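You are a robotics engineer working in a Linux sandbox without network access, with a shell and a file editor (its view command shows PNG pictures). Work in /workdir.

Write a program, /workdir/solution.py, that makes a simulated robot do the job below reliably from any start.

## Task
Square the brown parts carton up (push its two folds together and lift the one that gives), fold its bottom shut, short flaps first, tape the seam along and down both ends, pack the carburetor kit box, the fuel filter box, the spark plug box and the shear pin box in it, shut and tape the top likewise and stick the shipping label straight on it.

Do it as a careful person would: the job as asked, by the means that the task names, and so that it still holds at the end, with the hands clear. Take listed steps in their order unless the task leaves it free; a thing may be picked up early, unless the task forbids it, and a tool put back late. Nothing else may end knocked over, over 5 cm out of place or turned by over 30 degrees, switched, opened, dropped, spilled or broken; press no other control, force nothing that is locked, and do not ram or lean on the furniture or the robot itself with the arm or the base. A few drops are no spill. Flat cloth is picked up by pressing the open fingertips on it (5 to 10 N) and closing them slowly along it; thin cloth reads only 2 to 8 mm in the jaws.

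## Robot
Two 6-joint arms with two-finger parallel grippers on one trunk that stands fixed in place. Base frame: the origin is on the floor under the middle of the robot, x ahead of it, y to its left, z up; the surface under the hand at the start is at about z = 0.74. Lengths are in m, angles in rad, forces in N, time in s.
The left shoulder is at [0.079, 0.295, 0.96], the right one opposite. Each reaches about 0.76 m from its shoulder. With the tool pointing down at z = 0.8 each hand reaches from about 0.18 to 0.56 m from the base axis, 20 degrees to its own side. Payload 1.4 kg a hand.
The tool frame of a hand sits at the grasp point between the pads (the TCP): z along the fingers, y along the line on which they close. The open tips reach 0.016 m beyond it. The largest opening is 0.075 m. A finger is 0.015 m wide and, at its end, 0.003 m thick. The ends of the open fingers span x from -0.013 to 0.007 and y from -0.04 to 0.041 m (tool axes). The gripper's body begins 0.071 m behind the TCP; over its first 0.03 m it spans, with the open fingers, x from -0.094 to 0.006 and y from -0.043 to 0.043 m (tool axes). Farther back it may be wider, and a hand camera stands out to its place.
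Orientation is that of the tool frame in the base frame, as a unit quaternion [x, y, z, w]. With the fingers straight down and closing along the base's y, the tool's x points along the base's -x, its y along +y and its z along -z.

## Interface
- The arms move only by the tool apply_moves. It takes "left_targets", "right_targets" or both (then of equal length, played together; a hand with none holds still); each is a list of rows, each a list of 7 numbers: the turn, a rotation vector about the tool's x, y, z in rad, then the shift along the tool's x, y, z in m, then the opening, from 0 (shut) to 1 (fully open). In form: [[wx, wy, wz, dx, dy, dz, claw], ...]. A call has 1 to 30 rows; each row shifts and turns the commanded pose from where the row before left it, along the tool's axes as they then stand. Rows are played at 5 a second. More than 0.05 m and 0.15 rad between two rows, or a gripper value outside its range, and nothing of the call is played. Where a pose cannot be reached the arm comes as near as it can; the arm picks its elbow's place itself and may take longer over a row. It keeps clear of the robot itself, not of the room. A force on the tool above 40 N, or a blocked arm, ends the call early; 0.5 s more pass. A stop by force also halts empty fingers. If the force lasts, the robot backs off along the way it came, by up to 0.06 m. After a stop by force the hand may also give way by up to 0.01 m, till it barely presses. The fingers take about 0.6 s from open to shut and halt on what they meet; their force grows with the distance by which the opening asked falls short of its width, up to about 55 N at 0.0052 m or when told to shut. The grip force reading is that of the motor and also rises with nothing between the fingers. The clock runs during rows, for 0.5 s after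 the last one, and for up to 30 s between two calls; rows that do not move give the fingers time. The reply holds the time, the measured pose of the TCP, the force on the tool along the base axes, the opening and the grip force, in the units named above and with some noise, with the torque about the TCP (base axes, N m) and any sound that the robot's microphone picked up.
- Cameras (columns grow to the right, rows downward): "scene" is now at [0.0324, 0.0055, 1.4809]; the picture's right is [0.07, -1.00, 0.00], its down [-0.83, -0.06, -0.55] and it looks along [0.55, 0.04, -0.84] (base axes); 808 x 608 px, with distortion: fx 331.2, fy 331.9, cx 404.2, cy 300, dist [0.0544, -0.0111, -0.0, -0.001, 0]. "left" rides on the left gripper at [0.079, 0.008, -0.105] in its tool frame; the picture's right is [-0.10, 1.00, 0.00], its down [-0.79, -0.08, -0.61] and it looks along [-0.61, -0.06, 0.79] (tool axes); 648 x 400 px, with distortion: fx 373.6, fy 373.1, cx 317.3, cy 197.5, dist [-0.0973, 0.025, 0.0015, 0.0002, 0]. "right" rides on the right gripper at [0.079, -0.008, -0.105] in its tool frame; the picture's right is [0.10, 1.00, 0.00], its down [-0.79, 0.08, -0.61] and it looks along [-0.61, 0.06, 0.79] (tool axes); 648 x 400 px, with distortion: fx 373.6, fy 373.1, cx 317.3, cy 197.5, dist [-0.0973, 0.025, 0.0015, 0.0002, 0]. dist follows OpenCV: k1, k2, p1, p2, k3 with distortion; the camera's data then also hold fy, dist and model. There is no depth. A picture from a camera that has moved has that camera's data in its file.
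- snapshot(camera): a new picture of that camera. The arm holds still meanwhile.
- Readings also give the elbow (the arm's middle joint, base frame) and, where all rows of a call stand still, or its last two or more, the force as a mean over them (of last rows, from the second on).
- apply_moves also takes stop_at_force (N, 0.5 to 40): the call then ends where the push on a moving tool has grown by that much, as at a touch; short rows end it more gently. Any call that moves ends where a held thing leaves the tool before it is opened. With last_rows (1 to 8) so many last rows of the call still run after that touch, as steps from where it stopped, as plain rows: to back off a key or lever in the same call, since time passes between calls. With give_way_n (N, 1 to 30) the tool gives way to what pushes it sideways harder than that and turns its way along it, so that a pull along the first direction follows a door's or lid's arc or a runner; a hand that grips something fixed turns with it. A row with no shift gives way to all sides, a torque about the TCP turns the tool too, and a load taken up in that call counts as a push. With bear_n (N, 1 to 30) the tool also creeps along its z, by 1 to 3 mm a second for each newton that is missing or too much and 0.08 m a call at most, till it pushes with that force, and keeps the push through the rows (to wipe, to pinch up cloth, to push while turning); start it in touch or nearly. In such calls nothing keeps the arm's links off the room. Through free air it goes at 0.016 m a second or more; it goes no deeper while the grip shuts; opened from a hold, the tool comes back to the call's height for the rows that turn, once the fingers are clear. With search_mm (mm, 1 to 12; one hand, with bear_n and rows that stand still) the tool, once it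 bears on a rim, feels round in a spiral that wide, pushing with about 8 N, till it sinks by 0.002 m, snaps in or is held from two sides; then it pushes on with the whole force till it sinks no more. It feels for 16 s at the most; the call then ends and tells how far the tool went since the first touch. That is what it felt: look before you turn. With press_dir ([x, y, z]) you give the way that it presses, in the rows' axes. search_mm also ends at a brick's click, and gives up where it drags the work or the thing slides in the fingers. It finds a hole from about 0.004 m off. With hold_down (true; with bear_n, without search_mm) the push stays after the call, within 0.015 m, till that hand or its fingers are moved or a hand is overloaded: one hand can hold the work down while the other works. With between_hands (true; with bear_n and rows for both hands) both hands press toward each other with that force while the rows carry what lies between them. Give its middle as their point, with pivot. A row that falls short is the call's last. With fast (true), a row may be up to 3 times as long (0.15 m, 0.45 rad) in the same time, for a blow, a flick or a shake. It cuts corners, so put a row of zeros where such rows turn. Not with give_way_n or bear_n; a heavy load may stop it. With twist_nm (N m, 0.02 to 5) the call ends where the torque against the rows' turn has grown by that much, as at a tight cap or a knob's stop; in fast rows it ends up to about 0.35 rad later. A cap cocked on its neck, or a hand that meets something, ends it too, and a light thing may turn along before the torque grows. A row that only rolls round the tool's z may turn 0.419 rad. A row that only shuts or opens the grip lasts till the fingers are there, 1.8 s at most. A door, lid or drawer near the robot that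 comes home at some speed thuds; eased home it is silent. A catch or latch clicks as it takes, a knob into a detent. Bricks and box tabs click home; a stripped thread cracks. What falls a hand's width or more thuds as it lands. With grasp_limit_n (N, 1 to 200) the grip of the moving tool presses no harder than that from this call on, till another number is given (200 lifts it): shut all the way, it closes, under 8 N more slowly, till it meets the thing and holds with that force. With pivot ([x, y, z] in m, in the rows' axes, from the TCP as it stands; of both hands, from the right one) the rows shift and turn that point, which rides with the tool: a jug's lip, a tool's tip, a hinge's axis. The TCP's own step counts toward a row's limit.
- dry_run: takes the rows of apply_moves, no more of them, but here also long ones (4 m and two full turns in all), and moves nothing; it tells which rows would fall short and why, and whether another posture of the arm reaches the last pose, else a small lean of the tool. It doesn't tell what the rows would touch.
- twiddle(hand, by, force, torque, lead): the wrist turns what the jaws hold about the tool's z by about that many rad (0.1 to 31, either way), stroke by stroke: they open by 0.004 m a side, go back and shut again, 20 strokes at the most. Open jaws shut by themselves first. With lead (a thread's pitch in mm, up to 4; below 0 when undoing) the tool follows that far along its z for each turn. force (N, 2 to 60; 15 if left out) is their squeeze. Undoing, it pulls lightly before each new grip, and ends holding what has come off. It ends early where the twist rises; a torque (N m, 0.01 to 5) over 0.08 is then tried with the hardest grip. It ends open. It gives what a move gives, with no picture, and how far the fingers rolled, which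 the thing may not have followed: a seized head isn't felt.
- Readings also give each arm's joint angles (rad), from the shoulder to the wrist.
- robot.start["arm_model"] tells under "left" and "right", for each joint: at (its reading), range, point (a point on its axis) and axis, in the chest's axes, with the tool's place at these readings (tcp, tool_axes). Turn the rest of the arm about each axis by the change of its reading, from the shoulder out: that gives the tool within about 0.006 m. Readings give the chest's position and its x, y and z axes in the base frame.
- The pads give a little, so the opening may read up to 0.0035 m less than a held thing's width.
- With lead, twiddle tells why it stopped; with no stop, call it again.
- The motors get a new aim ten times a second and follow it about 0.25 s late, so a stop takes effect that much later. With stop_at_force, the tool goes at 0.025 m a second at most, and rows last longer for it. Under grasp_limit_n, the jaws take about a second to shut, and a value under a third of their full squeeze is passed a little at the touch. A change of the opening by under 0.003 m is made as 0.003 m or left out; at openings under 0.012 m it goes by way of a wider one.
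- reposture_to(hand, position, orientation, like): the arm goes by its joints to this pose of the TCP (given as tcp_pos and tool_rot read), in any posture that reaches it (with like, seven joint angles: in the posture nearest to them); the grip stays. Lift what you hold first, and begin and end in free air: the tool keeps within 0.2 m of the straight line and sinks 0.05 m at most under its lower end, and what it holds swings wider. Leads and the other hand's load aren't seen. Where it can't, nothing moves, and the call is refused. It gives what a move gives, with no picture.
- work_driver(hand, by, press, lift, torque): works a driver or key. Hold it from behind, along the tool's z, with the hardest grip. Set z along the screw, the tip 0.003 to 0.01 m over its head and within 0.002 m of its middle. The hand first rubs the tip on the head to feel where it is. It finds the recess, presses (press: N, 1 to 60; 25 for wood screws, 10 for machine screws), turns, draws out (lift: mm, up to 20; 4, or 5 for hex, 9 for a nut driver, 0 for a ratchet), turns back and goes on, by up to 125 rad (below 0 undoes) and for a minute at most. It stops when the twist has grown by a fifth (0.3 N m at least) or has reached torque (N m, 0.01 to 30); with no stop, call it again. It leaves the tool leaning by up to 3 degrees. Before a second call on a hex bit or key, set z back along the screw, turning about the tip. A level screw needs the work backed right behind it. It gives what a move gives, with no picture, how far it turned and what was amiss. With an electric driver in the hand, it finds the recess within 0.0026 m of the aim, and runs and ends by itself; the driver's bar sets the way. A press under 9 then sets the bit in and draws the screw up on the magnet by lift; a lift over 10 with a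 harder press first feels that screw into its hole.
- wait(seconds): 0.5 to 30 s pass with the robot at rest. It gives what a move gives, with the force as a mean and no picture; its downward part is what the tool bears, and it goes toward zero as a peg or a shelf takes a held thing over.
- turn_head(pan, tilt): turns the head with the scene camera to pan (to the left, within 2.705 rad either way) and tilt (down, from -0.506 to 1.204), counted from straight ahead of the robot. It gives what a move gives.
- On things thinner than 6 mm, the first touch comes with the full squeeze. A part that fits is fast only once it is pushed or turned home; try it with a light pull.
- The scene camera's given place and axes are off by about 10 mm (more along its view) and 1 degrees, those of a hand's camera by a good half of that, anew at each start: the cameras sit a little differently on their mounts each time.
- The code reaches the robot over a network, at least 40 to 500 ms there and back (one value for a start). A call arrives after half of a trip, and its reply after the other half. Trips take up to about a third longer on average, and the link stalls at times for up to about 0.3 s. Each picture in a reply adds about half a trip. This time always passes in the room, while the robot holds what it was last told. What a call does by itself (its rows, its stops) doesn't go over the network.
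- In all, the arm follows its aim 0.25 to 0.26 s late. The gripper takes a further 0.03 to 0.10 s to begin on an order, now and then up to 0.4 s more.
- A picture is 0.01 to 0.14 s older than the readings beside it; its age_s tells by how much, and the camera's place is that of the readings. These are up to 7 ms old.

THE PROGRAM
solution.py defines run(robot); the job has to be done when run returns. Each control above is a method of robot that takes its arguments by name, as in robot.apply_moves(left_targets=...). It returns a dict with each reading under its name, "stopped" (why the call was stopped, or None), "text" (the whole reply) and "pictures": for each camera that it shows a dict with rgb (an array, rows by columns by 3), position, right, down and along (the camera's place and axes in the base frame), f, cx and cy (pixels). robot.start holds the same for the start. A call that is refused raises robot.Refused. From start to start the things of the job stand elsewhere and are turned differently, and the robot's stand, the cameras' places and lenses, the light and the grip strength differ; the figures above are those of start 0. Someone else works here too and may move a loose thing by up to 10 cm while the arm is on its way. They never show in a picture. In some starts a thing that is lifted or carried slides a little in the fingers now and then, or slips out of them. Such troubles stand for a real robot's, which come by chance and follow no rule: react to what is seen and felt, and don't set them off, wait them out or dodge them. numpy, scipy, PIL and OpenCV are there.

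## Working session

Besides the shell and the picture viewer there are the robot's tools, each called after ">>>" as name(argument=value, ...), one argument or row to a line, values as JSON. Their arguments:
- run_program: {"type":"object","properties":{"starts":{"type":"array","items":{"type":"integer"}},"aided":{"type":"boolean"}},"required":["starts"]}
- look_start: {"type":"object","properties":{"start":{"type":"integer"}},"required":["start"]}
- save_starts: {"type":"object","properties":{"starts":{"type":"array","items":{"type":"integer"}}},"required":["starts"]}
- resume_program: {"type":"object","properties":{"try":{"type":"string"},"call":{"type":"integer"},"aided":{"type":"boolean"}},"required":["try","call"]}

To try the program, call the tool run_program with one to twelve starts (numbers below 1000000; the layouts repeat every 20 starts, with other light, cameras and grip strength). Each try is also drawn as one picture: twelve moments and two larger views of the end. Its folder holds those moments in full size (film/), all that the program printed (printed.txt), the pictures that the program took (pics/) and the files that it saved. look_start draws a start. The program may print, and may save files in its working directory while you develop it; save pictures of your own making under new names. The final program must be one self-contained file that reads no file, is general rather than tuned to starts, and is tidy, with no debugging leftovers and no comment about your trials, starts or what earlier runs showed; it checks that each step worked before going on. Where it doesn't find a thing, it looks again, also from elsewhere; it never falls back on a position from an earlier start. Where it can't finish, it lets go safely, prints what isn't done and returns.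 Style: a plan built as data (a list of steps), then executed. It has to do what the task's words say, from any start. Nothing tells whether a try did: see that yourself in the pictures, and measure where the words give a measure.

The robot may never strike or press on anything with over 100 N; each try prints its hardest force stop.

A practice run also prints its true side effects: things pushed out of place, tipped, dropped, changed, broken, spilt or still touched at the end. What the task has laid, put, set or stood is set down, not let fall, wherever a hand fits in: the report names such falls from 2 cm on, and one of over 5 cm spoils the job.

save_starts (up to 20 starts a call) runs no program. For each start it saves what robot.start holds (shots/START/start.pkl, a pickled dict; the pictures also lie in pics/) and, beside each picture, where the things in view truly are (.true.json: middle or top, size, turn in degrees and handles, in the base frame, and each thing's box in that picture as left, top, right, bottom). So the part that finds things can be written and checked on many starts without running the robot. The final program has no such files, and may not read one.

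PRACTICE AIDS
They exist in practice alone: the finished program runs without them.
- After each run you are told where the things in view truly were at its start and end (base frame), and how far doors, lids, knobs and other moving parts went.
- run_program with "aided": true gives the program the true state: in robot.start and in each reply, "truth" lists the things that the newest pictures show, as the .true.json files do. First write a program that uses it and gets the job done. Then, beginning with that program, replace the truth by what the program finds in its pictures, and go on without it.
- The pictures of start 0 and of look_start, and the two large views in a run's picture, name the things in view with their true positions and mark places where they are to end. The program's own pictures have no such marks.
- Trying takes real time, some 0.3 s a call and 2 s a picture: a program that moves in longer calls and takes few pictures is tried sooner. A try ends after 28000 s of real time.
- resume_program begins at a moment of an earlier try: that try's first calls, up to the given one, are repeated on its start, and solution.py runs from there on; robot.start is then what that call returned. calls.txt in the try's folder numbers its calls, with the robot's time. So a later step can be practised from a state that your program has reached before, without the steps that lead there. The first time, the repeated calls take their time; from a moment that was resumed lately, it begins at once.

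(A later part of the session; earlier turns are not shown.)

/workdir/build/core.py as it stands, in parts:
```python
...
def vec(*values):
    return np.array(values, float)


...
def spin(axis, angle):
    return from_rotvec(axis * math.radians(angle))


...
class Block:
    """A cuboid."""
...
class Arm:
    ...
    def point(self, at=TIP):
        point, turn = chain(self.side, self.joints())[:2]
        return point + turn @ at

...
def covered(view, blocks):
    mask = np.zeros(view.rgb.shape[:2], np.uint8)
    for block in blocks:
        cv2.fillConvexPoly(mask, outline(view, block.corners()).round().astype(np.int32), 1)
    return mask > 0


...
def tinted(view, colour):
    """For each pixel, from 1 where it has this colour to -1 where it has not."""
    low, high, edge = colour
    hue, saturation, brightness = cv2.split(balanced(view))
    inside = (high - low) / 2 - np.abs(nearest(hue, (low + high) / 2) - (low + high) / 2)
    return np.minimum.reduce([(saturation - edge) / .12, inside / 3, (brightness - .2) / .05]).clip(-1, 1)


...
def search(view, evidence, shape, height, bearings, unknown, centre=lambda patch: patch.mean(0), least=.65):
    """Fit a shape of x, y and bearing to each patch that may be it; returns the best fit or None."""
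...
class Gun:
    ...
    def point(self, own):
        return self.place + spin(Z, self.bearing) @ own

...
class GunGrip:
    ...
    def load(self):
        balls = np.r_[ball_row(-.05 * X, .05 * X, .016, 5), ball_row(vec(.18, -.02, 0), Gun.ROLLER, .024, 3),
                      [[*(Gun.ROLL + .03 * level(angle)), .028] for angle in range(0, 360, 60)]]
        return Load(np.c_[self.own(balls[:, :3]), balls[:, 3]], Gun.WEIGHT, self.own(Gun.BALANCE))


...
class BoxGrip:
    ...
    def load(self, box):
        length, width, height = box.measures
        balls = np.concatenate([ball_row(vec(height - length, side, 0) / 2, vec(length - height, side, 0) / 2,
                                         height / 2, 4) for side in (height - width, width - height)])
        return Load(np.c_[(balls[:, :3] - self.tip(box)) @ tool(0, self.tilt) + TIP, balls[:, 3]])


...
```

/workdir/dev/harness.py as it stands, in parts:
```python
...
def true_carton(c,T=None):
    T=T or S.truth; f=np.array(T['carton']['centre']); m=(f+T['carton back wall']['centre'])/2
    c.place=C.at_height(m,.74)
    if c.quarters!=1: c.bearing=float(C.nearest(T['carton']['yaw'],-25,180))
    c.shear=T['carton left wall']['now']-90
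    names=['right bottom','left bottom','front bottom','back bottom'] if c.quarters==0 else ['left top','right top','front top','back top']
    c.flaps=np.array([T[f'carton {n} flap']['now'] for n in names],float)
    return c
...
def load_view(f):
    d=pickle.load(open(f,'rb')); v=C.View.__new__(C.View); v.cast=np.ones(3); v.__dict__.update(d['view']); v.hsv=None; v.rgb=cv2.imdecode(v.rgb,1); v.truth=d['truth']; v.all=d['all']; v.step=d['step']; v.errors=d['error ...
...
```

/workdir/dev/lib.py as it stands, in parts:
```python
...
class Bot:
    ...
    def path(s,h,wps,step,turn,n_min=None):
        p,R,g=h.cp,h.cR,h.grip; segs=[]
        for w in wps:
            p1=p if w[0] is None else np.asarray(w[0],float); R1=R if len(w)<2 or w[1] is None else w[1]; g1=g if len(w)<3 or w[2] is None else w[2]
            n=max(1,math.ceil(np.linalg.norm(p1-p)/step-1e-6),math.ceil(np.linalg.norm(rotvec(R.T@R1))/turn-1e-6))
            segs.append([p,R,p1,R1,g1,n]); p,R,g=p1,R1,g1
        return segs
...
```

```bash
cd /workdir; awk '/^== 22 /{c++} c==1' runs/111_start46/log.txt | grep -v '^#.*look' | head -120 | cut -c1-190
```

```text
== 22 fold the short top flaps (call 706, t 1248)
    carton [411,-40] -26.4 2.2 [-43.1,2.0,1.1,3.2] 99 (err [-4,-6] 1 true -45,0,2,2)
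#708 L 229,47,957 e-3,-2,2 o74   | C[416,-34,795]y-27t90 bbf90 fbf90 lbf90 ltf-45 lw88
#709 R 542,-111,958 e-3,-5,3 o0   | C[416,-34,795]y-27t90 lbf90 ltf-45 lw88 rbf90
#710 L 234,44,886 e-2,-3,5 o74 R 540,-106,907 e-1,-2,6 o0   | C[416,-34,795]y-27t90 lbf90 ltf-45 lw88 rbf90
#712 L 267,29,887 e-5,3,-1 o74 R 508,-94,896 e6,-8,-5 o0   | C[414,-34,795]y-27t90 lbf90 ltf-44 lw88 rbf90 rtf5
#713 L 310,10,854 e-3,2,4 o75 R 509,-91,895 e12,-8,-5 o0   | C[417,-35,795]y-27t90 lbf90 ltf4 lw88 rbf90 rtf7
    felt [-2.2] [50] ((4 0)) [0,0,0]
#714 L 311,9,853 e-27,17,-15 o74 R 500,-87,896 e24,-14,-5 o0   | C[414,-34,795]y-27t90 lbf90 ltf8 lw88 rbf90 rtf14
    felt [9.6] [51] ((4 5)) [422,-175,0]
#715 L 311,9,852 e-28,17,-16 o74 R 494,-84,895 e28,-15,0 o0   | C[414,-34,795]y-27t90 lbf90 ltf8 lw88 rbf90 rtf21
    felt [17.1] [52] ((4 9)) [702,-166,0]
#716 L 311,9,852 e-30,18,-17 o74 R 488,-82,891 e29,-14,1 o0   | C[414,-34,795]y-27t90 lbf90 ltf8 lw88 rbf90 rtf29
    felt [25.6] [51] ((4 12)) [1004,-164,0]
#717 L 312,9,851 e-32,19,-19 o74 R 473,-71,892 e22,-8,7 o0   | C[414,-34,795]y-27t90 lbf90 ltf9 lw88 rbf90 rtf43
    felt [40.2] [62] ((4 16)) [1.3,-0.2,0.0]
#718 L 314,8,853 e-26,15,-15 o74 R 465,-69,885 e18,-4,15 o0   | C[415,-34,795]y-29t90 lbf90 ltf9 lw88 rbf90 rtf54
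    felt [50.8] [62] ((4 10)) [1.5,-0.3,0.0]
#719 L 315,8,853 e-21,11,-11 o74 R 462,-67,880 e12,0,16 o0   | C[415,-34,795]y-29t90 lbf90 ltf9 lw88 rbf90 rtf58
    felt [56.4] [62] ((4 2)) [1.4,-0.1,0.0]
#721 L 295,15,889 e-3,0,-6 o74 R 507,-90,903 e-2,-1,3 o0   | C[415,-34,795]y-29t90 bbf90 lbf90 ltf-4 lw88 rbf90 rtf28
    felt [-24.7,0.9] [47,58] ((4 0) (4 0)) [0,0,0]
#722 L 323,-6,917 e-7,0,0 o74 R 484,-81,901 e4,-5,1 o0   | C[415,-34,795]y-29t90 bbf90 lbf90 ltf9 lw88 rbf90 rtf30
    felt [12.0,24.8] [73,61] ((4 5) (4 -3)) [0,0,0]
#723 L 350,-21,907 e2,-10,13 o74 R 468,-75,883 e12,-4,7 o0   | C[415,-34,795]y-29t90 bbf90 lbf90 ltf33 lw88 rbf90 rtf52
    felt [36.4,48.7] [76,57] ((4 -17) (4 -9)) [0,0,0]
#724 L 344,-9,882 e2,-8,14 o74 R 464,-73,877 e8,0,10 o0   | C[415,-34,795]y-29t90 bbf90 lbf90 ltf40 lw88 rbf90 rtf58
    felt [44.1,56.1] [51,57] ((4 -25) (4 -10)) [0,0,0]
    slid 1m [48.2,45.8,1.1,1.2]
    felt [44.1,56.1] [51,57] ((5 -25) (5 -10)) [0,0,0]
#726 L 350,-12,871 e6,-11,16 o74 R 458,-68,865 e6,3,20 o0   | C[415,-34,795]y-29t90 bbf90 lbf90 ltf53 lw88 rbf90 rtf72
    felt [58.3,70.7] [49,58] ((5 -24) (5 -12)) [0,0,0]
#727 L 354,-15,863 e12,-18,23 o74 R 454,-68,848 e-5,6,18 o0   | C[415,-34,795]y-29t90 bbf90 lbf90 ltf68 lw88 rbf90 rtf87
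    felt [69.4,87.2] [49,58] ((5 -20) (5 -15)) [0,0,0]
#728 L 356,-16,855 e18,-21,28 o74 R 457,-71,840 e-12,6,19 o0   | C[415,-34,795]y-29t90 bbf90 lbf90 ltf82 lw88 rbf90 rtf97
    felt [79.1,95.9] [50,55] ((5 -18) (5 -18)) [0,0,0]
#729 L 356,-17,845 e21,-24,29 o74 R 464,-73,820 e-11,6,8 o0   | C[415,-34,795]y-29t90 bbf90 lbf90 ltf97 lw88 rbf90 rtf119
    felt [90.2,118.3] [49,53] ((5 -16) (5 -17)) [0,0,0]
#730 L 354,-17,835 e24,-27,30 o74 R 470,-76,811 e-17,6,2 o0   | C[415,-34,795]y-29t90 bbf90 lbf90 ltf114 lw88 rbf90 rtf133
    felt [102.5,130.7] [49,53] ((5 -13) (5 -16)) [0,0,0]
#731 L 351,-15,823 e26,-28,26 o74 R 476,-80,802 e-21,5,-1 o0   | C[415,-34,795]y-29t90 bbf90 fbf90 lbf90 ltf133 lw88 rbf90 rtf145
    felt [116.7,141.9] [50,55] ((5 -10) (5 -14)) [0,0,0]
#732 L 352,-15,819 e35,-32,29 o74 R 478,-83,799 e-28,6,-2 o0   | C[415,-34,795]y-29t90 bbf90 fbf90 lbf90 ltf135 lw88 rbf90 rtf151
    felt [120.8,147.1] [52,55] ((5 -8) (5 -13)) [0,0,0]
#733 L 352,-15,819 e35,-33,29 o74 R 479,-82,800 e-28,5,-3 o0   | C[415,-34,795]y-29t90 bbf90 fbf90 lbf90 ltf135 lw88 rbf90 rtf151
    felt [120.7,146.8] [52,55] ((5 -8) (5 -13)) [0,0,0]
#734 wait   | C[415,-34,795]y-29t90 bbf90 fbf90 lbf90 ltf135 lw88 rbf90 rtf151
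#736 L 325,3,947 e-2,1,-8 o74 R 493,-82,959 e-2,-1,3 o0   | C[415,-34,795]y-29t90 bbf90 fbf90 ltf81 lw88 rbf90 rtf90
#737 L 257,501,1021 e-3,1,-9 o74   | C[415,-34,795]y-29t90 bbf90 fbf90 ltf81 lw88 rbf90 rtf90
#738 R 260,-500,1033 e0,0,3 o75   | C[449,35,795]y-29t90
    carton [411,-40] -28.9 1.9 [88.6,90.6,0.1,2.4] 97 (err [-4,-6] 0 true 81,90,1,0)
#740 wait   | C[449,35,795]y-29t90
== 23 fold the long top flaps (call 740, t 1306)
    carton [411,-40] -28.8 2.0 [87.9,90.8,0.4,2.1] 97 (err [-4,-6] 0 true 81,90,1,0)
#742 L 382,60,966 e1,-2,5 o44   | C[415,-34,795]y-29t90 bbf90 fbf90 ltf81 lw88 rtf90
#743 R 296,-107,970 e1,-1,1 o0   | C[415,-34,795]y-29t90 bbf90 fbf90 ltf81 lw88 rbf90 rtf90
#744 L 384,56,849 e2,-6,7 o44 R 298,-102,901 e1,-1,5 o0   | C[415,-34,795]y-29t90 bbf90 fbf90 ltf88 lw88 rbf90 rtf90
#745 L 378,47,848 e4,0,6 o44 R 306,-78,904 e-5,-3,1 o0   | C[415,-34,795]y-29t90 bbf90 fbf90 ltf91 lw88 rbf90 rtf90
    felt [-5.7] [55] ((5 0)) [0,0,0]
#746 L 376,46,848 e17,24,2 o45 R 316,-67,911 e-9,-7,-7 o0   | C[415,-35,795]y-28t90 bbf90 btf11 fbf90 ftf2 ltf91 lw88 rbf90 rtf90
    felt [8.4] [62] ((5 -1)) [-562,-97,0]
#747 L 376,46,848 e18,21,4 o45 R 312,-64,892 e-13,-10,-11 o0   | C[415,-35,795]y-28t90 bbf90 btf16 fbf90 ftf2 ltf91 lw88 rbf90 rtf90
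    felt [12.7] [44] ((5 -9)) [-921,-24,0]
#748 L 376,46,848 e20,22,6 o45 R 316,-58,896 e-13,-10,-9 o0   | C[415,-35,795]y-28t90 bbf90 btf23 fbf90 ftf2 ltf91 lw88 rbf90 rtf90
    felt [19.8] [50] ((5 1)) [-1275,50,0]
#749 L 376,46,848 e22,21,7 o45 R 320,-52,893 e-12,-9,-8 o0   | C[415,-35,795]y-28t90 bbf90 btf31 fbf90 ftf2 ltf91 lw88 rbf90 rtf90
    felt [28.8] [50] ((5 6)) [-1.7,0.1,0.0]
#750 L 376,46,848 e25,20,9 o45 R 321,-51,892 e-12,-9,-8 o0   | C[415,-35,795]y-28t90 bbf90 btf34 fbf90 ftf2 ltf91 lw88 rbf90 rtf90
    felt [31.4] [49] ((5 10)) [-2.0,0.2,0.0]
#751 L 377,46,848 e27,20,10 o45 R 322,-51,892 e-13,-10,-10 o0   | C[415,-35,795]y-28t90 bbf90 btf34 fbf90 ftf2 ltf91 lw88 rbf90 rtf90
    felt [31.7] [50] ((5 15)) [-2.4,0.2,0.0]
#752 L 377,47,848 e33,25,10 o45 R 322,-50,892 e-15,-12,-13 o0   | C[415,-35,795]y-28t90 bbf90 btf35 fbf90 ftf2 ltf91 lw88 rbf90 rtf90
    felt [32.0] [50] ((6 19)) [-2.8,0.2,0.0]
#753 L 376,46,848 e37,30,10 o45 R 321,-50,890 e-17,-13,-16 o0   | C[414,-35,795]y-28t90 bbf90 btf36 fbf90 ftf2 ltf91 lw88 rbf90 rtf90
    felt [32.9] [48] ((7 23)) [-3.2,0.2,0.0]
    felt [32.9] [48] ((7 23)) [0,0,0]
#754 L 376,47,848 e20,33,-1 o45 R 325,-44,886 e-17,-13,-13 o0   | C[414,-35,795]y-28t90 bbf90 btf45 fbf90 ftf2 ltf91 lw88 rbf90 rtf90
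    felt [42.4] [49] ((7 25)) [-388,5,0]
#755 L 376,47,848 e21,31,1 o45 R 328,-40,880 e-14,-10,-5 o0   | C[414,-35,795]y-28t90 bbf90 btf53 fbf90 ftf2 ltf91 lw88 rbf90 rtf90
    felt [51.7] [49] ((7 25)) [-767,-33,0]
#756 L 376,46,848 e22,27,4 o45 R 330,-35,873 e-10,-6,3 o0   | C[414,-35,795]y-28t90 bbf90 btf63 fbf90 ftf2 ltf91 lw88 rbf90 rtf90
    felt [61.9] [50] ((7 25)) [-1161,-35,0]
#757 L 376,46,848 e22,22,6 o45 R 332,-31,865 e-5,-1,11 o0   | C[414,-35,795]y-28t90 bbf90 btf74 fbf90 ftf2 ltf91 lw88 rbf90 rtf90
    felt [72.2] [50] ((7 25)) [-1.5,-0.0,0.0]
#758 L 376,45,849 e22,16,9 o45 R 334,-29,854 e0,5,17 o0   | C[414,-36,795]y-28t90 bbf90 btf87 fbf90 ftf2 ltf91 lw88 rbf90 rtf90
    felt [84.6] [51] ((7 25)) [-1.9,0.1,0.0]
#760 L 385,54,847 e3,-7,5 o44 R 337,-29,853 e20,23,38 o0   | C[414,-36,795]y-28t90 bbf90 btf90 fbf90 ltf92 lw88 rbf90 rtf90
#761 L 400,90,897 e-3,1,0 o0   | C[414,-36,795]y-28t90 bbf90 btf90 fbf90 ltf90 lw88 rbf90 rtf90
#762 L 389,65,905 e1,2,-3 o0 R 335,-29,850 e17,24,29 o0   | C[414,-36,795]y-28t90 bbf90 btf90 fbf90 ftf2 ltf90 lw88 rbf90 rtf90
    felt [-1.9] [55] ((6 10)) [0,0,0]
#764 L 373,42,911 e11,10,-7 o0 R 336,-29,850 e-8,-4,9 o0   | C[407,-42,795]y-24t90 bbf90 btf90 fbf90 ftf14 ltf90 lw88 rbf90 rtf90
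    felt [22.8] [67] ((6 13)) [209,69,0]
#765 L 350,23,895 e1,2,2 o0 R 342,-27,848 e-2,1,9 o0   | C[395,-62,795]y-13t90 bbf90 btf66 fbf90 ftf6 ltf88 lw88 rbf90 rtf90
    felt [49.2] [70] ((6 4)) [319,117,0]
#766 L 345,25,860 e-1,2,2 o0 R 341,-29,846 e13,14,19 o0   | C[393,-65,795]y-11t90 bbf90 btf67 fbf90 ftf4 ltf91 lw88 rbf90 rtf90
    felt [79.3] [55] ((6 -9)) [-271,-127,0]
#767 L 350,25,832 e-2,-3,5 o0 R 332,-37,842 e21,19,22 o0   | C[385,-72,795]y-10t90 bbf90 btf70 fbf90 ftf3 ltf96 lw88 rbf90 rtf90
    felt [108.8] [55] ((6 -6)) [-825,-72,0]
#768 L 348,29,823 e-1,-4,4 o0 R 332,-37,842 e16,18,21 o0   | C[385,-72,795]y-10t90 bbf90 btf70 fbf90 ftf3 ltf96 lw88 rbf90 rtf90
#769 wait   | C[385,-72,795]y-10t90 bbf90 btf70 fbf90 ftf3 ltf96 lw88 rbf90 rtf90
#771 L 380,53,950 e-3,-2,-9 o0 R 313,-66,955 e-2,0,-4 o0   | C[385,-72,795]y-10t90 bbf90 btf53 fbf90 ftf3 ltf87 lw88 rbf90 rtf90
#772 L 260,499,1028 e0,-1,-2 o75   | C[385,-72,795]y-10t90 bbf90 btf53 fbf90 ftf3 ltf87 lw88 rbf90 rtf90
#773 R 259,-498,1032 e-1,2,2 o75   | C[385,-72,795]y-10t90 btf53
    carton [381,-76] -9.3 1.5 [90.9,90.7,11.0,52.2] 97 (err [-4,-3] 1 true 87,90,3,53)
  print: Trying to fold the long top flaps: a long flap is not creased.
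TROUBLE 23 Trouble('a long flap is not creased')
  @ fold_long_flaps:1781 < carry_out:2709
#776 L 259,497,1106 e-1,-1,-2 o75   | C[385,-72,795]y-10t90 btf53
#777 R 260,-497,1114 e0,0,2 o75   | C[395,4,795]y-10t90
#778 L 259,499,1029 e-1,-1,-1 o75   | C[395,4,795]y-10t90
#779 R 261,-500,1035 e2,0,4 o75   | C[385,-72,795]y-10t90 btf53
#780 wait   | C[385,-72,795]y-10t90 btf53
```

```bash
cd /workdir; cat > dev/drift.py <<'E'
import sys,re,glob
import numpy as np
steps=sys.argv[1].split(',')
for run in sys.argv[2:]:
    for d in sorted(glob.glob(f'/workdir/runs/{run}_start*')):
        out=[];cur=None;pos=[]
        def flush():
            if cur in steps and pos:
                p=np.array(pos); dd=p[-1]-p[0]; dd[2]=(dd[2]+90)%180-90
                out.append(f"{cur}:{dd[0]:.0f},{dd[1]:.0f},y{dd[2]:.0f}")
        for l in open(d+'/log.txt'):
            m=re.match(r'== (\d+) ',l)
            if m: flush(); cur=m[1]; pos=[]; continue
            m=re.search(r'C\[(-?\d+),(-?\d+),(\d+)\]y(-?\d+)t\d+ .*(lw|bbf|fbf)',l)
            if m and (cur!='23' or 'lw' in l): pos.append([int(m[1]),int(m[2]),int(m[4])])
        flush(); print(d.split('/')[-1],*out)
E
python3 dev/drift.py 7,23 109 110 111; awk '/^== 23 /{c++} c==2' runs/111_start46/log.txt | grep -v '^#.*look' | sed -n 18,34p | cut -c1-170
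```

```text
109_start26
109_start70 7:-41,-81,y0 23:-4,-2,y2
109_start71 7:-12,-12,y1 23:0,0,y0
109_start72 7:-32,-74,y0 23:0,0,y0
109_start73 7:-38,-67,y-1 23:0,2,y0
109_start75 7:-5,-11,y1 23:0,-5,y2
109_start76 7:-9,-9,y1 23:0,1,y0
109_start77 7:-6,-3,y-1 23:-2,5,y-2
109_start78 7:-4,-7,y-1 23:0,28,y1 23:-2,2,y0
109_start79 7:-4,-2,y0 23:0,1,y-1
109_start86
109_start87 7:-23,-80,y2 23:-2,-2,y2
110_start26 7:-47,-89,y4
110_start46 7:-9,-12,y3 23:-1,-1,y0
110_start86 7:-8,-12,y3 23:-1,0,y0
111_start26 7:-35,-83,y2
111_start46 7:-7,-14,y3 23:-30,-38,y19 23:-20,-37,y20 23:-18,-54,y21 23:-5,-14,y8
111_start66 7:-6,-14,y3 23:0,0,y0
111_start80
111_start81 7:-39,-77,y0 23:-3,2,y0
111_start82 7:-8,-4,y0 23:0,0,y0
111_start83 7:-5,-12,y0 23:-2,-2,y1
111_start84 7:-41,-68,y-1 23:-2,0,y0
111_start85 7:-7,-15,y-1 23:-1,-1,y1
111_start88 7:-31,-74,y2 23:0,0,y0
111_start89 7:-42,-79,y1 23:-3,-2,y1
111_start94 7:-6,-5,y0 23:-2,-1,y0
    felt [62.5] [44] ((5 -1)) [0.8,2.6,0.0]
#809 L 369,40,847 e5,-12,10 o45 R 327,-41,858 e-3,-2,7 o0   | C[406,-53,795]y-18t90 bbf90 btf85 fbf90 ftf3 ltf93 lw88 rbf90 rtf90
    felt [78.6] [44] ((5 10)) [1.0,3.8,0.0]
#810 L 367,42,845 e4,-12,10 o45 R 330,-37,851 e0,2,14 o0   | C[406,-53,795]y-18t90 bbf90 btf90 fbf90 ftf3 ltf98 lw88 rbf90 rtf90
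    felt [87.9] [48] ((5 19)) [0.7,4.0,0.0]
#812 L 376,52,844 e1,-6,2 o45 R 331,-36,852 e19,21,37 o0   | C[406,-53,795]y-18t90 bbf90 btf90 fbf90 ftf2 ltf97 lw88 rbf90 rtf90
#813 L 395,86,899 e0,-1,2 o0   | C[406,-52,795]y-18t90 bbf90 btf90 fbf90 ltf90 lw88 rbf90 rtf90
#814 L 377,57,906 e-3,-2,-2 o0 R 332,-35,850 e19,25,29 o0   | C[406,-52,795]y-18t90 bbf90 btf90 fbf90 ltf90 lw88 rbf90 rtf90
    felt [4.3] [57] ((6 10)) [0,0,0]
#816 L 351,30,910 e-1,6,-4 o0 R 334,-32,849 e-4,0,9 o0   | C[403,-61,795]y-13t90 bbf90 btf75 fbf90 ftf3 ltf88 lw88 rbf90 rtf90
    felt [33.4] [73] ((6 11)) [-88,-49,0]
#817 L 342,22,878 e0,4,-1 o0 R 338,-35,847 e8,8,15 o0   | C[401,-66,795]y-10t90 bbf90 btf71 fbf90 ftf5 ltf90 lw88 rbf90 rtf90
    felt [61.2] [59] ((6 -4)) [-374,-510,0]
#818 L 340,19,848 e-2,0,3 o0 R 331,-38,844 e19,18,21 o0   | C[396,-70,795]y-8t90 bbf90 btf73 fbf90 ftf3 ltf94 lw88 rbf90 rtf90
    felt [91.9] [56] ((6 -4)) [-1140,-593,0]
#819 L 342,27,824 e-1,-4,5 o0 R 333,-40,844 e20,21,23 o0   | C[396,-70,795]y-8t90 bbf90 btf73 fbf90 ftf3 ltf94 lw88 rbf90 rtf90
#820 wait   | C[396,-70,795]y-8t90 bbf90 btf73 fbf90 ftf3 ltf94 lw88 rbf90 rtf90
```

```bash
cd /workdir; cat > /tmp/nearchk.py <<'E'
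import sys,re,glob,pickle
sys.path.insert(0,'/workdir/dev')
import harness as H, numpy as np
C=H.C
for d in sorted(glob.glob('/workdir/runs/1[01][019]_start*')):
    out=[]
    for ck in sorted(glob.glob(d+'/ck07_*.pkl')+glob.glob(d+'/ck23_*.pkl')):
        job,k,n,T=pickle.load(open(ck,'rb'))
        f=glob.glob(f'{d}/v{n-1:03d}_scene.pkl')
        if not f: continue
        v=H.load_view(f[0]); c=job.carton
        r=[]
        for s in (-1,1):
            b=C.Block(c.point(s*.073,0,-.004),C.spin(C.Z,c.bearing),C.vec(.022,.06,0))
            m=C.covered(v,[b]); r.append((C.tinted(v,C.BROWN)[m]>0).mean())
        t=H.true_carton(C.replace(c),v.all)
        out.append(f'{k}: {r[0]:.2f} {r[1]:.2f} fit {c.flaps[0]:.0f} true {t.flaps[0]:.0f},{t.flaps[1]:.0f} |')
    print(d[14:],*out)
E
python3 /tmp/nearchk.py
```

```text
100_start20 7: 1.00 1.00 fit 98 true 97,97 | 23: 1.00 1.00 fit 86 true 80,88 |
100_start21 7: 1.00 1.00 fit 98 true 96,95 | 23: 1.00 1.00 fit 87 true 81,89 |
100_start22 7: 1.00 1.00 fit 96 true 88,90 | 23: 1.00 1.00 fit 88 true 81,89 |
100_start25 7: 1.00 1.00 fit 93 true 90,89 | 23: 1.00 1.00 fit 89 true 82,90 |
100_start27 7: 1.00 1.00 fit 90 true 88,91 | 23: 1.00 1.00 fit 87 true 81,90 |
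100_start29 7: 1.00 1.00 fit 94 true 88,90 | 23: 1.00 1.00 fit 87 true 80,90 |
100_start31 7: 1.00 1.00 fit 93 true 87,91 |
100_start33 7: 1.00 1.00 fit 96 true 89,88 | 23: 1.00 1.00 fit 90 true 80,87 |
100_start34 7: 1.00 1.00 fit 95 true 90,92 | 23: 1.00 1.00 fit 88 true 80,90 |
100_start36 7: 1.00 1.00 fit 97 true 94,93 |
100_start37 7: 1.00 1.00 fit 102 true 99,99 | 23: 1.00 1.00 fit 89 true 80,86 |
100_start38 7: 1.00 1.00 fit 92 true 87,90 | 23: 1.00 1.00 fit 88 true 80,88 |
101_start33 7: 1.00 1.00 fit 97 true 88,91 |
109_start26
109_start70 7: 1.00 1.00 fit 95 true 88,91 | 23: 1.00 1.00 fit 88 true 82,89 |
109_start71 7: 1.00 1.00 fit 95 true 88,91 | 23: 1.00 1.00 fit 89 true 81,90 |
109_start72 7: 1.00 0.99 fit 96 true 87,90 | 23: 1.00 1.00 fit 90 true 80,90 |
109_start73 7: 1.00 1.00 fit 95 true 88,92 | 23: 1.00 1.00 fit 88 true 81,90 |
109_start75 7: 1.00 1.00 fit 90 true 88,89 | 23: 1.00 1.00 fit 83 true 81,89 |
109_start76 7: 1.00 1.00 fit 100 true 97,97 | 23: 1.00 1.00 fit 90 true 81,91 |
109_start77 7: 1.00 1.00 fit 104 true 98,98 | 23: 1.00 1.00 fit 92 true 81,86 |
109_start78 7: 1.00 1.00 fit 93 true 87,89 | 23: 1.00 1.00 fit 90 true 81,84 | 23: 1.00 1.00 fit 93 true 82,91 |
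109_start79 7: 1.00 1.00 fit 94 true 88,91 | 23: 1.00 1.00 fit 88 true 82,87 |
109_start86
109_start87 7: 1.00 1.00 fit 92 true 89,91 | 23: 1.00 1.00 fit 88 true 82,90 |
110_start26 7: 1.00 1.00 fit 100 true 99,98 |
110_start46 7: 1.00 1.00 fit 101 true 96,96 | 23: 1.00 1.00 fit 89 true 81,90 |
110_start86 7: 1.00 1.00 fit 98 true 95,95 | 23: 1.00 1.00 fit 88 true 81,90 |
111_start26 7: 1.00 1.00 fit 99 true 99,98 |
111_start46 7: 1.00 1.00 fit 96 true 93,93 | 23: 1.00 1.00 fit 89 true 81,90 | 23: 1.00 1.00 fit 92 true 87,90 | 23: 1.00 1.00 fit 92 true 86,90 | 23: 1.00 1.00 fit 93 true 88,90 |
111_start66 7: 1.00 1.00 fit 98 true 96,95 | 23: 1.00 1.00 fit 87 true 81,91 |
111_start80
111_start81 7: 1.00 1.00 fit 92 true 88,90 | 23: 1.00 1.00 fit 87 true 81,90 |
111_start82 7: 1.00 1.00 fit 94 true 88,89 | 23: 1.00 1.00 fit 88 true 83,88 |
111_start83 7: 1.00 1.00 fit 94 true 89,91 | 23: 1.00 1.00 fit 89 true 81,86 |
111_start84 7: 1.00 1.00 fit 99 true 96,95 | 23: 1.00 1.00 fit 89 true 80,87 |
111_start85 7: 1.00 1.00 fit 91 true 88,90 | 23: 1.00 1.00 fit 88 true 80,90 |
111_start88 7: 1.00 1.00 fit 93 true 88,92 | 23: 1.00 1.00 fit 89 true 83,90 |
111_start89 7: 1.00 1.00 fit 99 true 97,97 | 23: 0.33 1.00 fit 92 true -12,89 |
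111_start94 7: 1.00 1.00 fit 92 true 88,91 | 23: 1.00 1.00 fit 88 true 81,90 |
```

```bash
cd /workdir; cat dev/tp.py; python3 dev/tp.py 111_start46 26 0; python3 dev/tp.py 111_start46 26 1 | tail -12
```

```text
"""tp.py run_dir step nth : compact taping log"""
import sys,re
secs=[s for s in open(f'/workdir/runs/{sys.argv[1]}/log.txt').read().split('\n== ')[1:] if s.startswith(sys.argv[2]+' ')]
s=secs[int(sys.argv[3])]; last=None; out=[]
for l in s.split('\n')[1:]:
    if l.startswith('#'):
        n=l.split()[0]; h=''.join(w[0].upper() for w in re.findall(r'rip|snap|thud',l)); st=l.split('| ')[-1]
        c=re.search(r'C\[(.*?)\]y(-?\d+)',st); fl=' '.join(x for x in st.split() if re.match(r'[bf][bt]f|[lr][bt]f',x) and not x.endswith('90'))
        state=(c.group(1)[:-4]+'y'+c.group(2) if c else '')+' '+fl
        e=re.search(r'R \S+ e(\S+)',l)
    elif 'roller [' in l:
        m=re.findall(r'\[([-\d,]+)\]',l); out.append(f'{n} {m[0]}|{m[1]} {h}'+(f' <{state}>' if state!=last else '')); last=state
    elif 'TROUBLE' in l: out.append(l[:90]); break
    elif re.match(r'\s+(bias|straddle|shifted)',l): out.append(l.strip())
print('; '.join(out))
straddle [-5,-8,2]; shifted [-3,0,0] 400m; #985 153,1,-28|143,16,-25  <408,-50y-18 >; #986 129,-4,-57|120,8,-54 ; #987 130,-2,-49|122,8,-46 ; #988 131,1,-47|120,12,-45 ; #989 124,4,-37|121,14,-37 R; #990 122,-1,-35|122,8,-36 ; #991 123,-1,-24|122,8,-25 ; #992 122,-3,-18|120,6,-18 R; #993 122,-2,-10|120,8,-10 ; #994 120,0,-2|120,9,-3 ; #995 112,0,6|115,11,6 R; #996 89,6,11|90,15,13 ; #997 78,-1,13|78,8,12 R; bias [12,-4,-16]; #999 68,1,14|68,7,13 ; #1000 43,1,16|40,7,13 R; #1001 17,-1,16|17,6,13 R; #1003 -14,0,17|-16,4,13 R; #1004 -45,3,19|-46,7,12 R; #1005 -66,4,23|-68,7,12 R; #1006 -87,5,26|-90,6,11 R; #1010 -94,-2,25|-98,-2,10 R;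 #1011 -99,-9,12|-101,-11,12 ; #1012 -99,-9,14|-103,-9,11 ; #1013 -102,-3,12|-105,-3,12 ; #1014 -119,-6,-7|-126,-6,-9 ; #1015 -121,12,-14|-126,14,-12 ; #1016 -117,3,-15|-124,6,-15 ; #1017 -117,2,-15|-125,3,-16 R; #1018 -118,1,-26|-124,3,-26 R; #1019 -117,2,-40|-124,4,-41 R; #1020 -118,-4,-57|-126,0,-58 SR; #1021 -118,-4,-57|-124,-1,-56 S; #1022 -150,0,-50|-158,3,-46 ; #1025 -157,4,58|-162,7,64 ; TROUBLE 26 Trouble('the tape does not run in one piece down the near end')
straddle [-4,-7,1]; shifted [-1,0,0] 434m; #1078 153,-1,-30|146,12,-30  <408,-50y-18 >; #1079 126,-1,-58|121,7,-58 ; #1080 127,0,-49|120,9,-51 ; #1081 129,0,-45|120,8,-48 ; #1082 125,3,-37|121,10,-42 R; #1083 121,1,-34|121,7,-38 R; #1084 121,-2,-25|120,4,-29 ; #1085 120,-4,-19|120,3,-22 ; #1086 121,-2,-11|121,2,-16 R; #1087 119,1,-4|119,7,-8 ; #1088 111,2,8|115,7,4 ; #1089 109,1,11|114,8,8 ; #1090 93,0,15|97,7,12 ; #1091 83,-1,17|84,6,12 R; bias [11,-4,-12]; #1093 68,1,14|67,5,13 R; #1094 46,1,15|46,4,13 R; #1095 18,-1,15|18,2,13 R; #1097 -15,0,16|-15,2,13 R; #1098 -42,2,18|-41,2,12 R; #1099 -65,5,22|-65,3,11 R; #1100 -84,4,24|-85,3,11 R; #1104 -93,-2,24|-93,-5,10 ; #1105 -97,-7,13|-96,-12,11 R; #1106 -100,-7,12|-99,-10,11 ; #1107 -101,-3,13|-101,-9,11 ; #1108 -106,-2,12|-107,-6,11 ; #1109 -123,-7,-6|-124,-10,-7 ; #1110 -123,15,-13|-125,11,-12 ; #1111 -123,6,-17|-124,3,-16 ; #1112 -121,1,-18|-125,-1,-17 ; #1113 -120,-1,-17|-124,-4,-16 R; #1114 -121,1,-27|-125,-2,-27 R; #1115 -122,2,-39|-124,-1,-39 ; #1116 -122,-3,-58|-125,-5,-60 RSR; #1117 -121,-5,-58|-125,-6,-56 S; #1118 -150,0,-48|-154,-1,-44 ; #1121 -156,3,59|-161,1,65 ; TROUBLE 26 Trouble('the tape does not run in one piece down the near end')
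```

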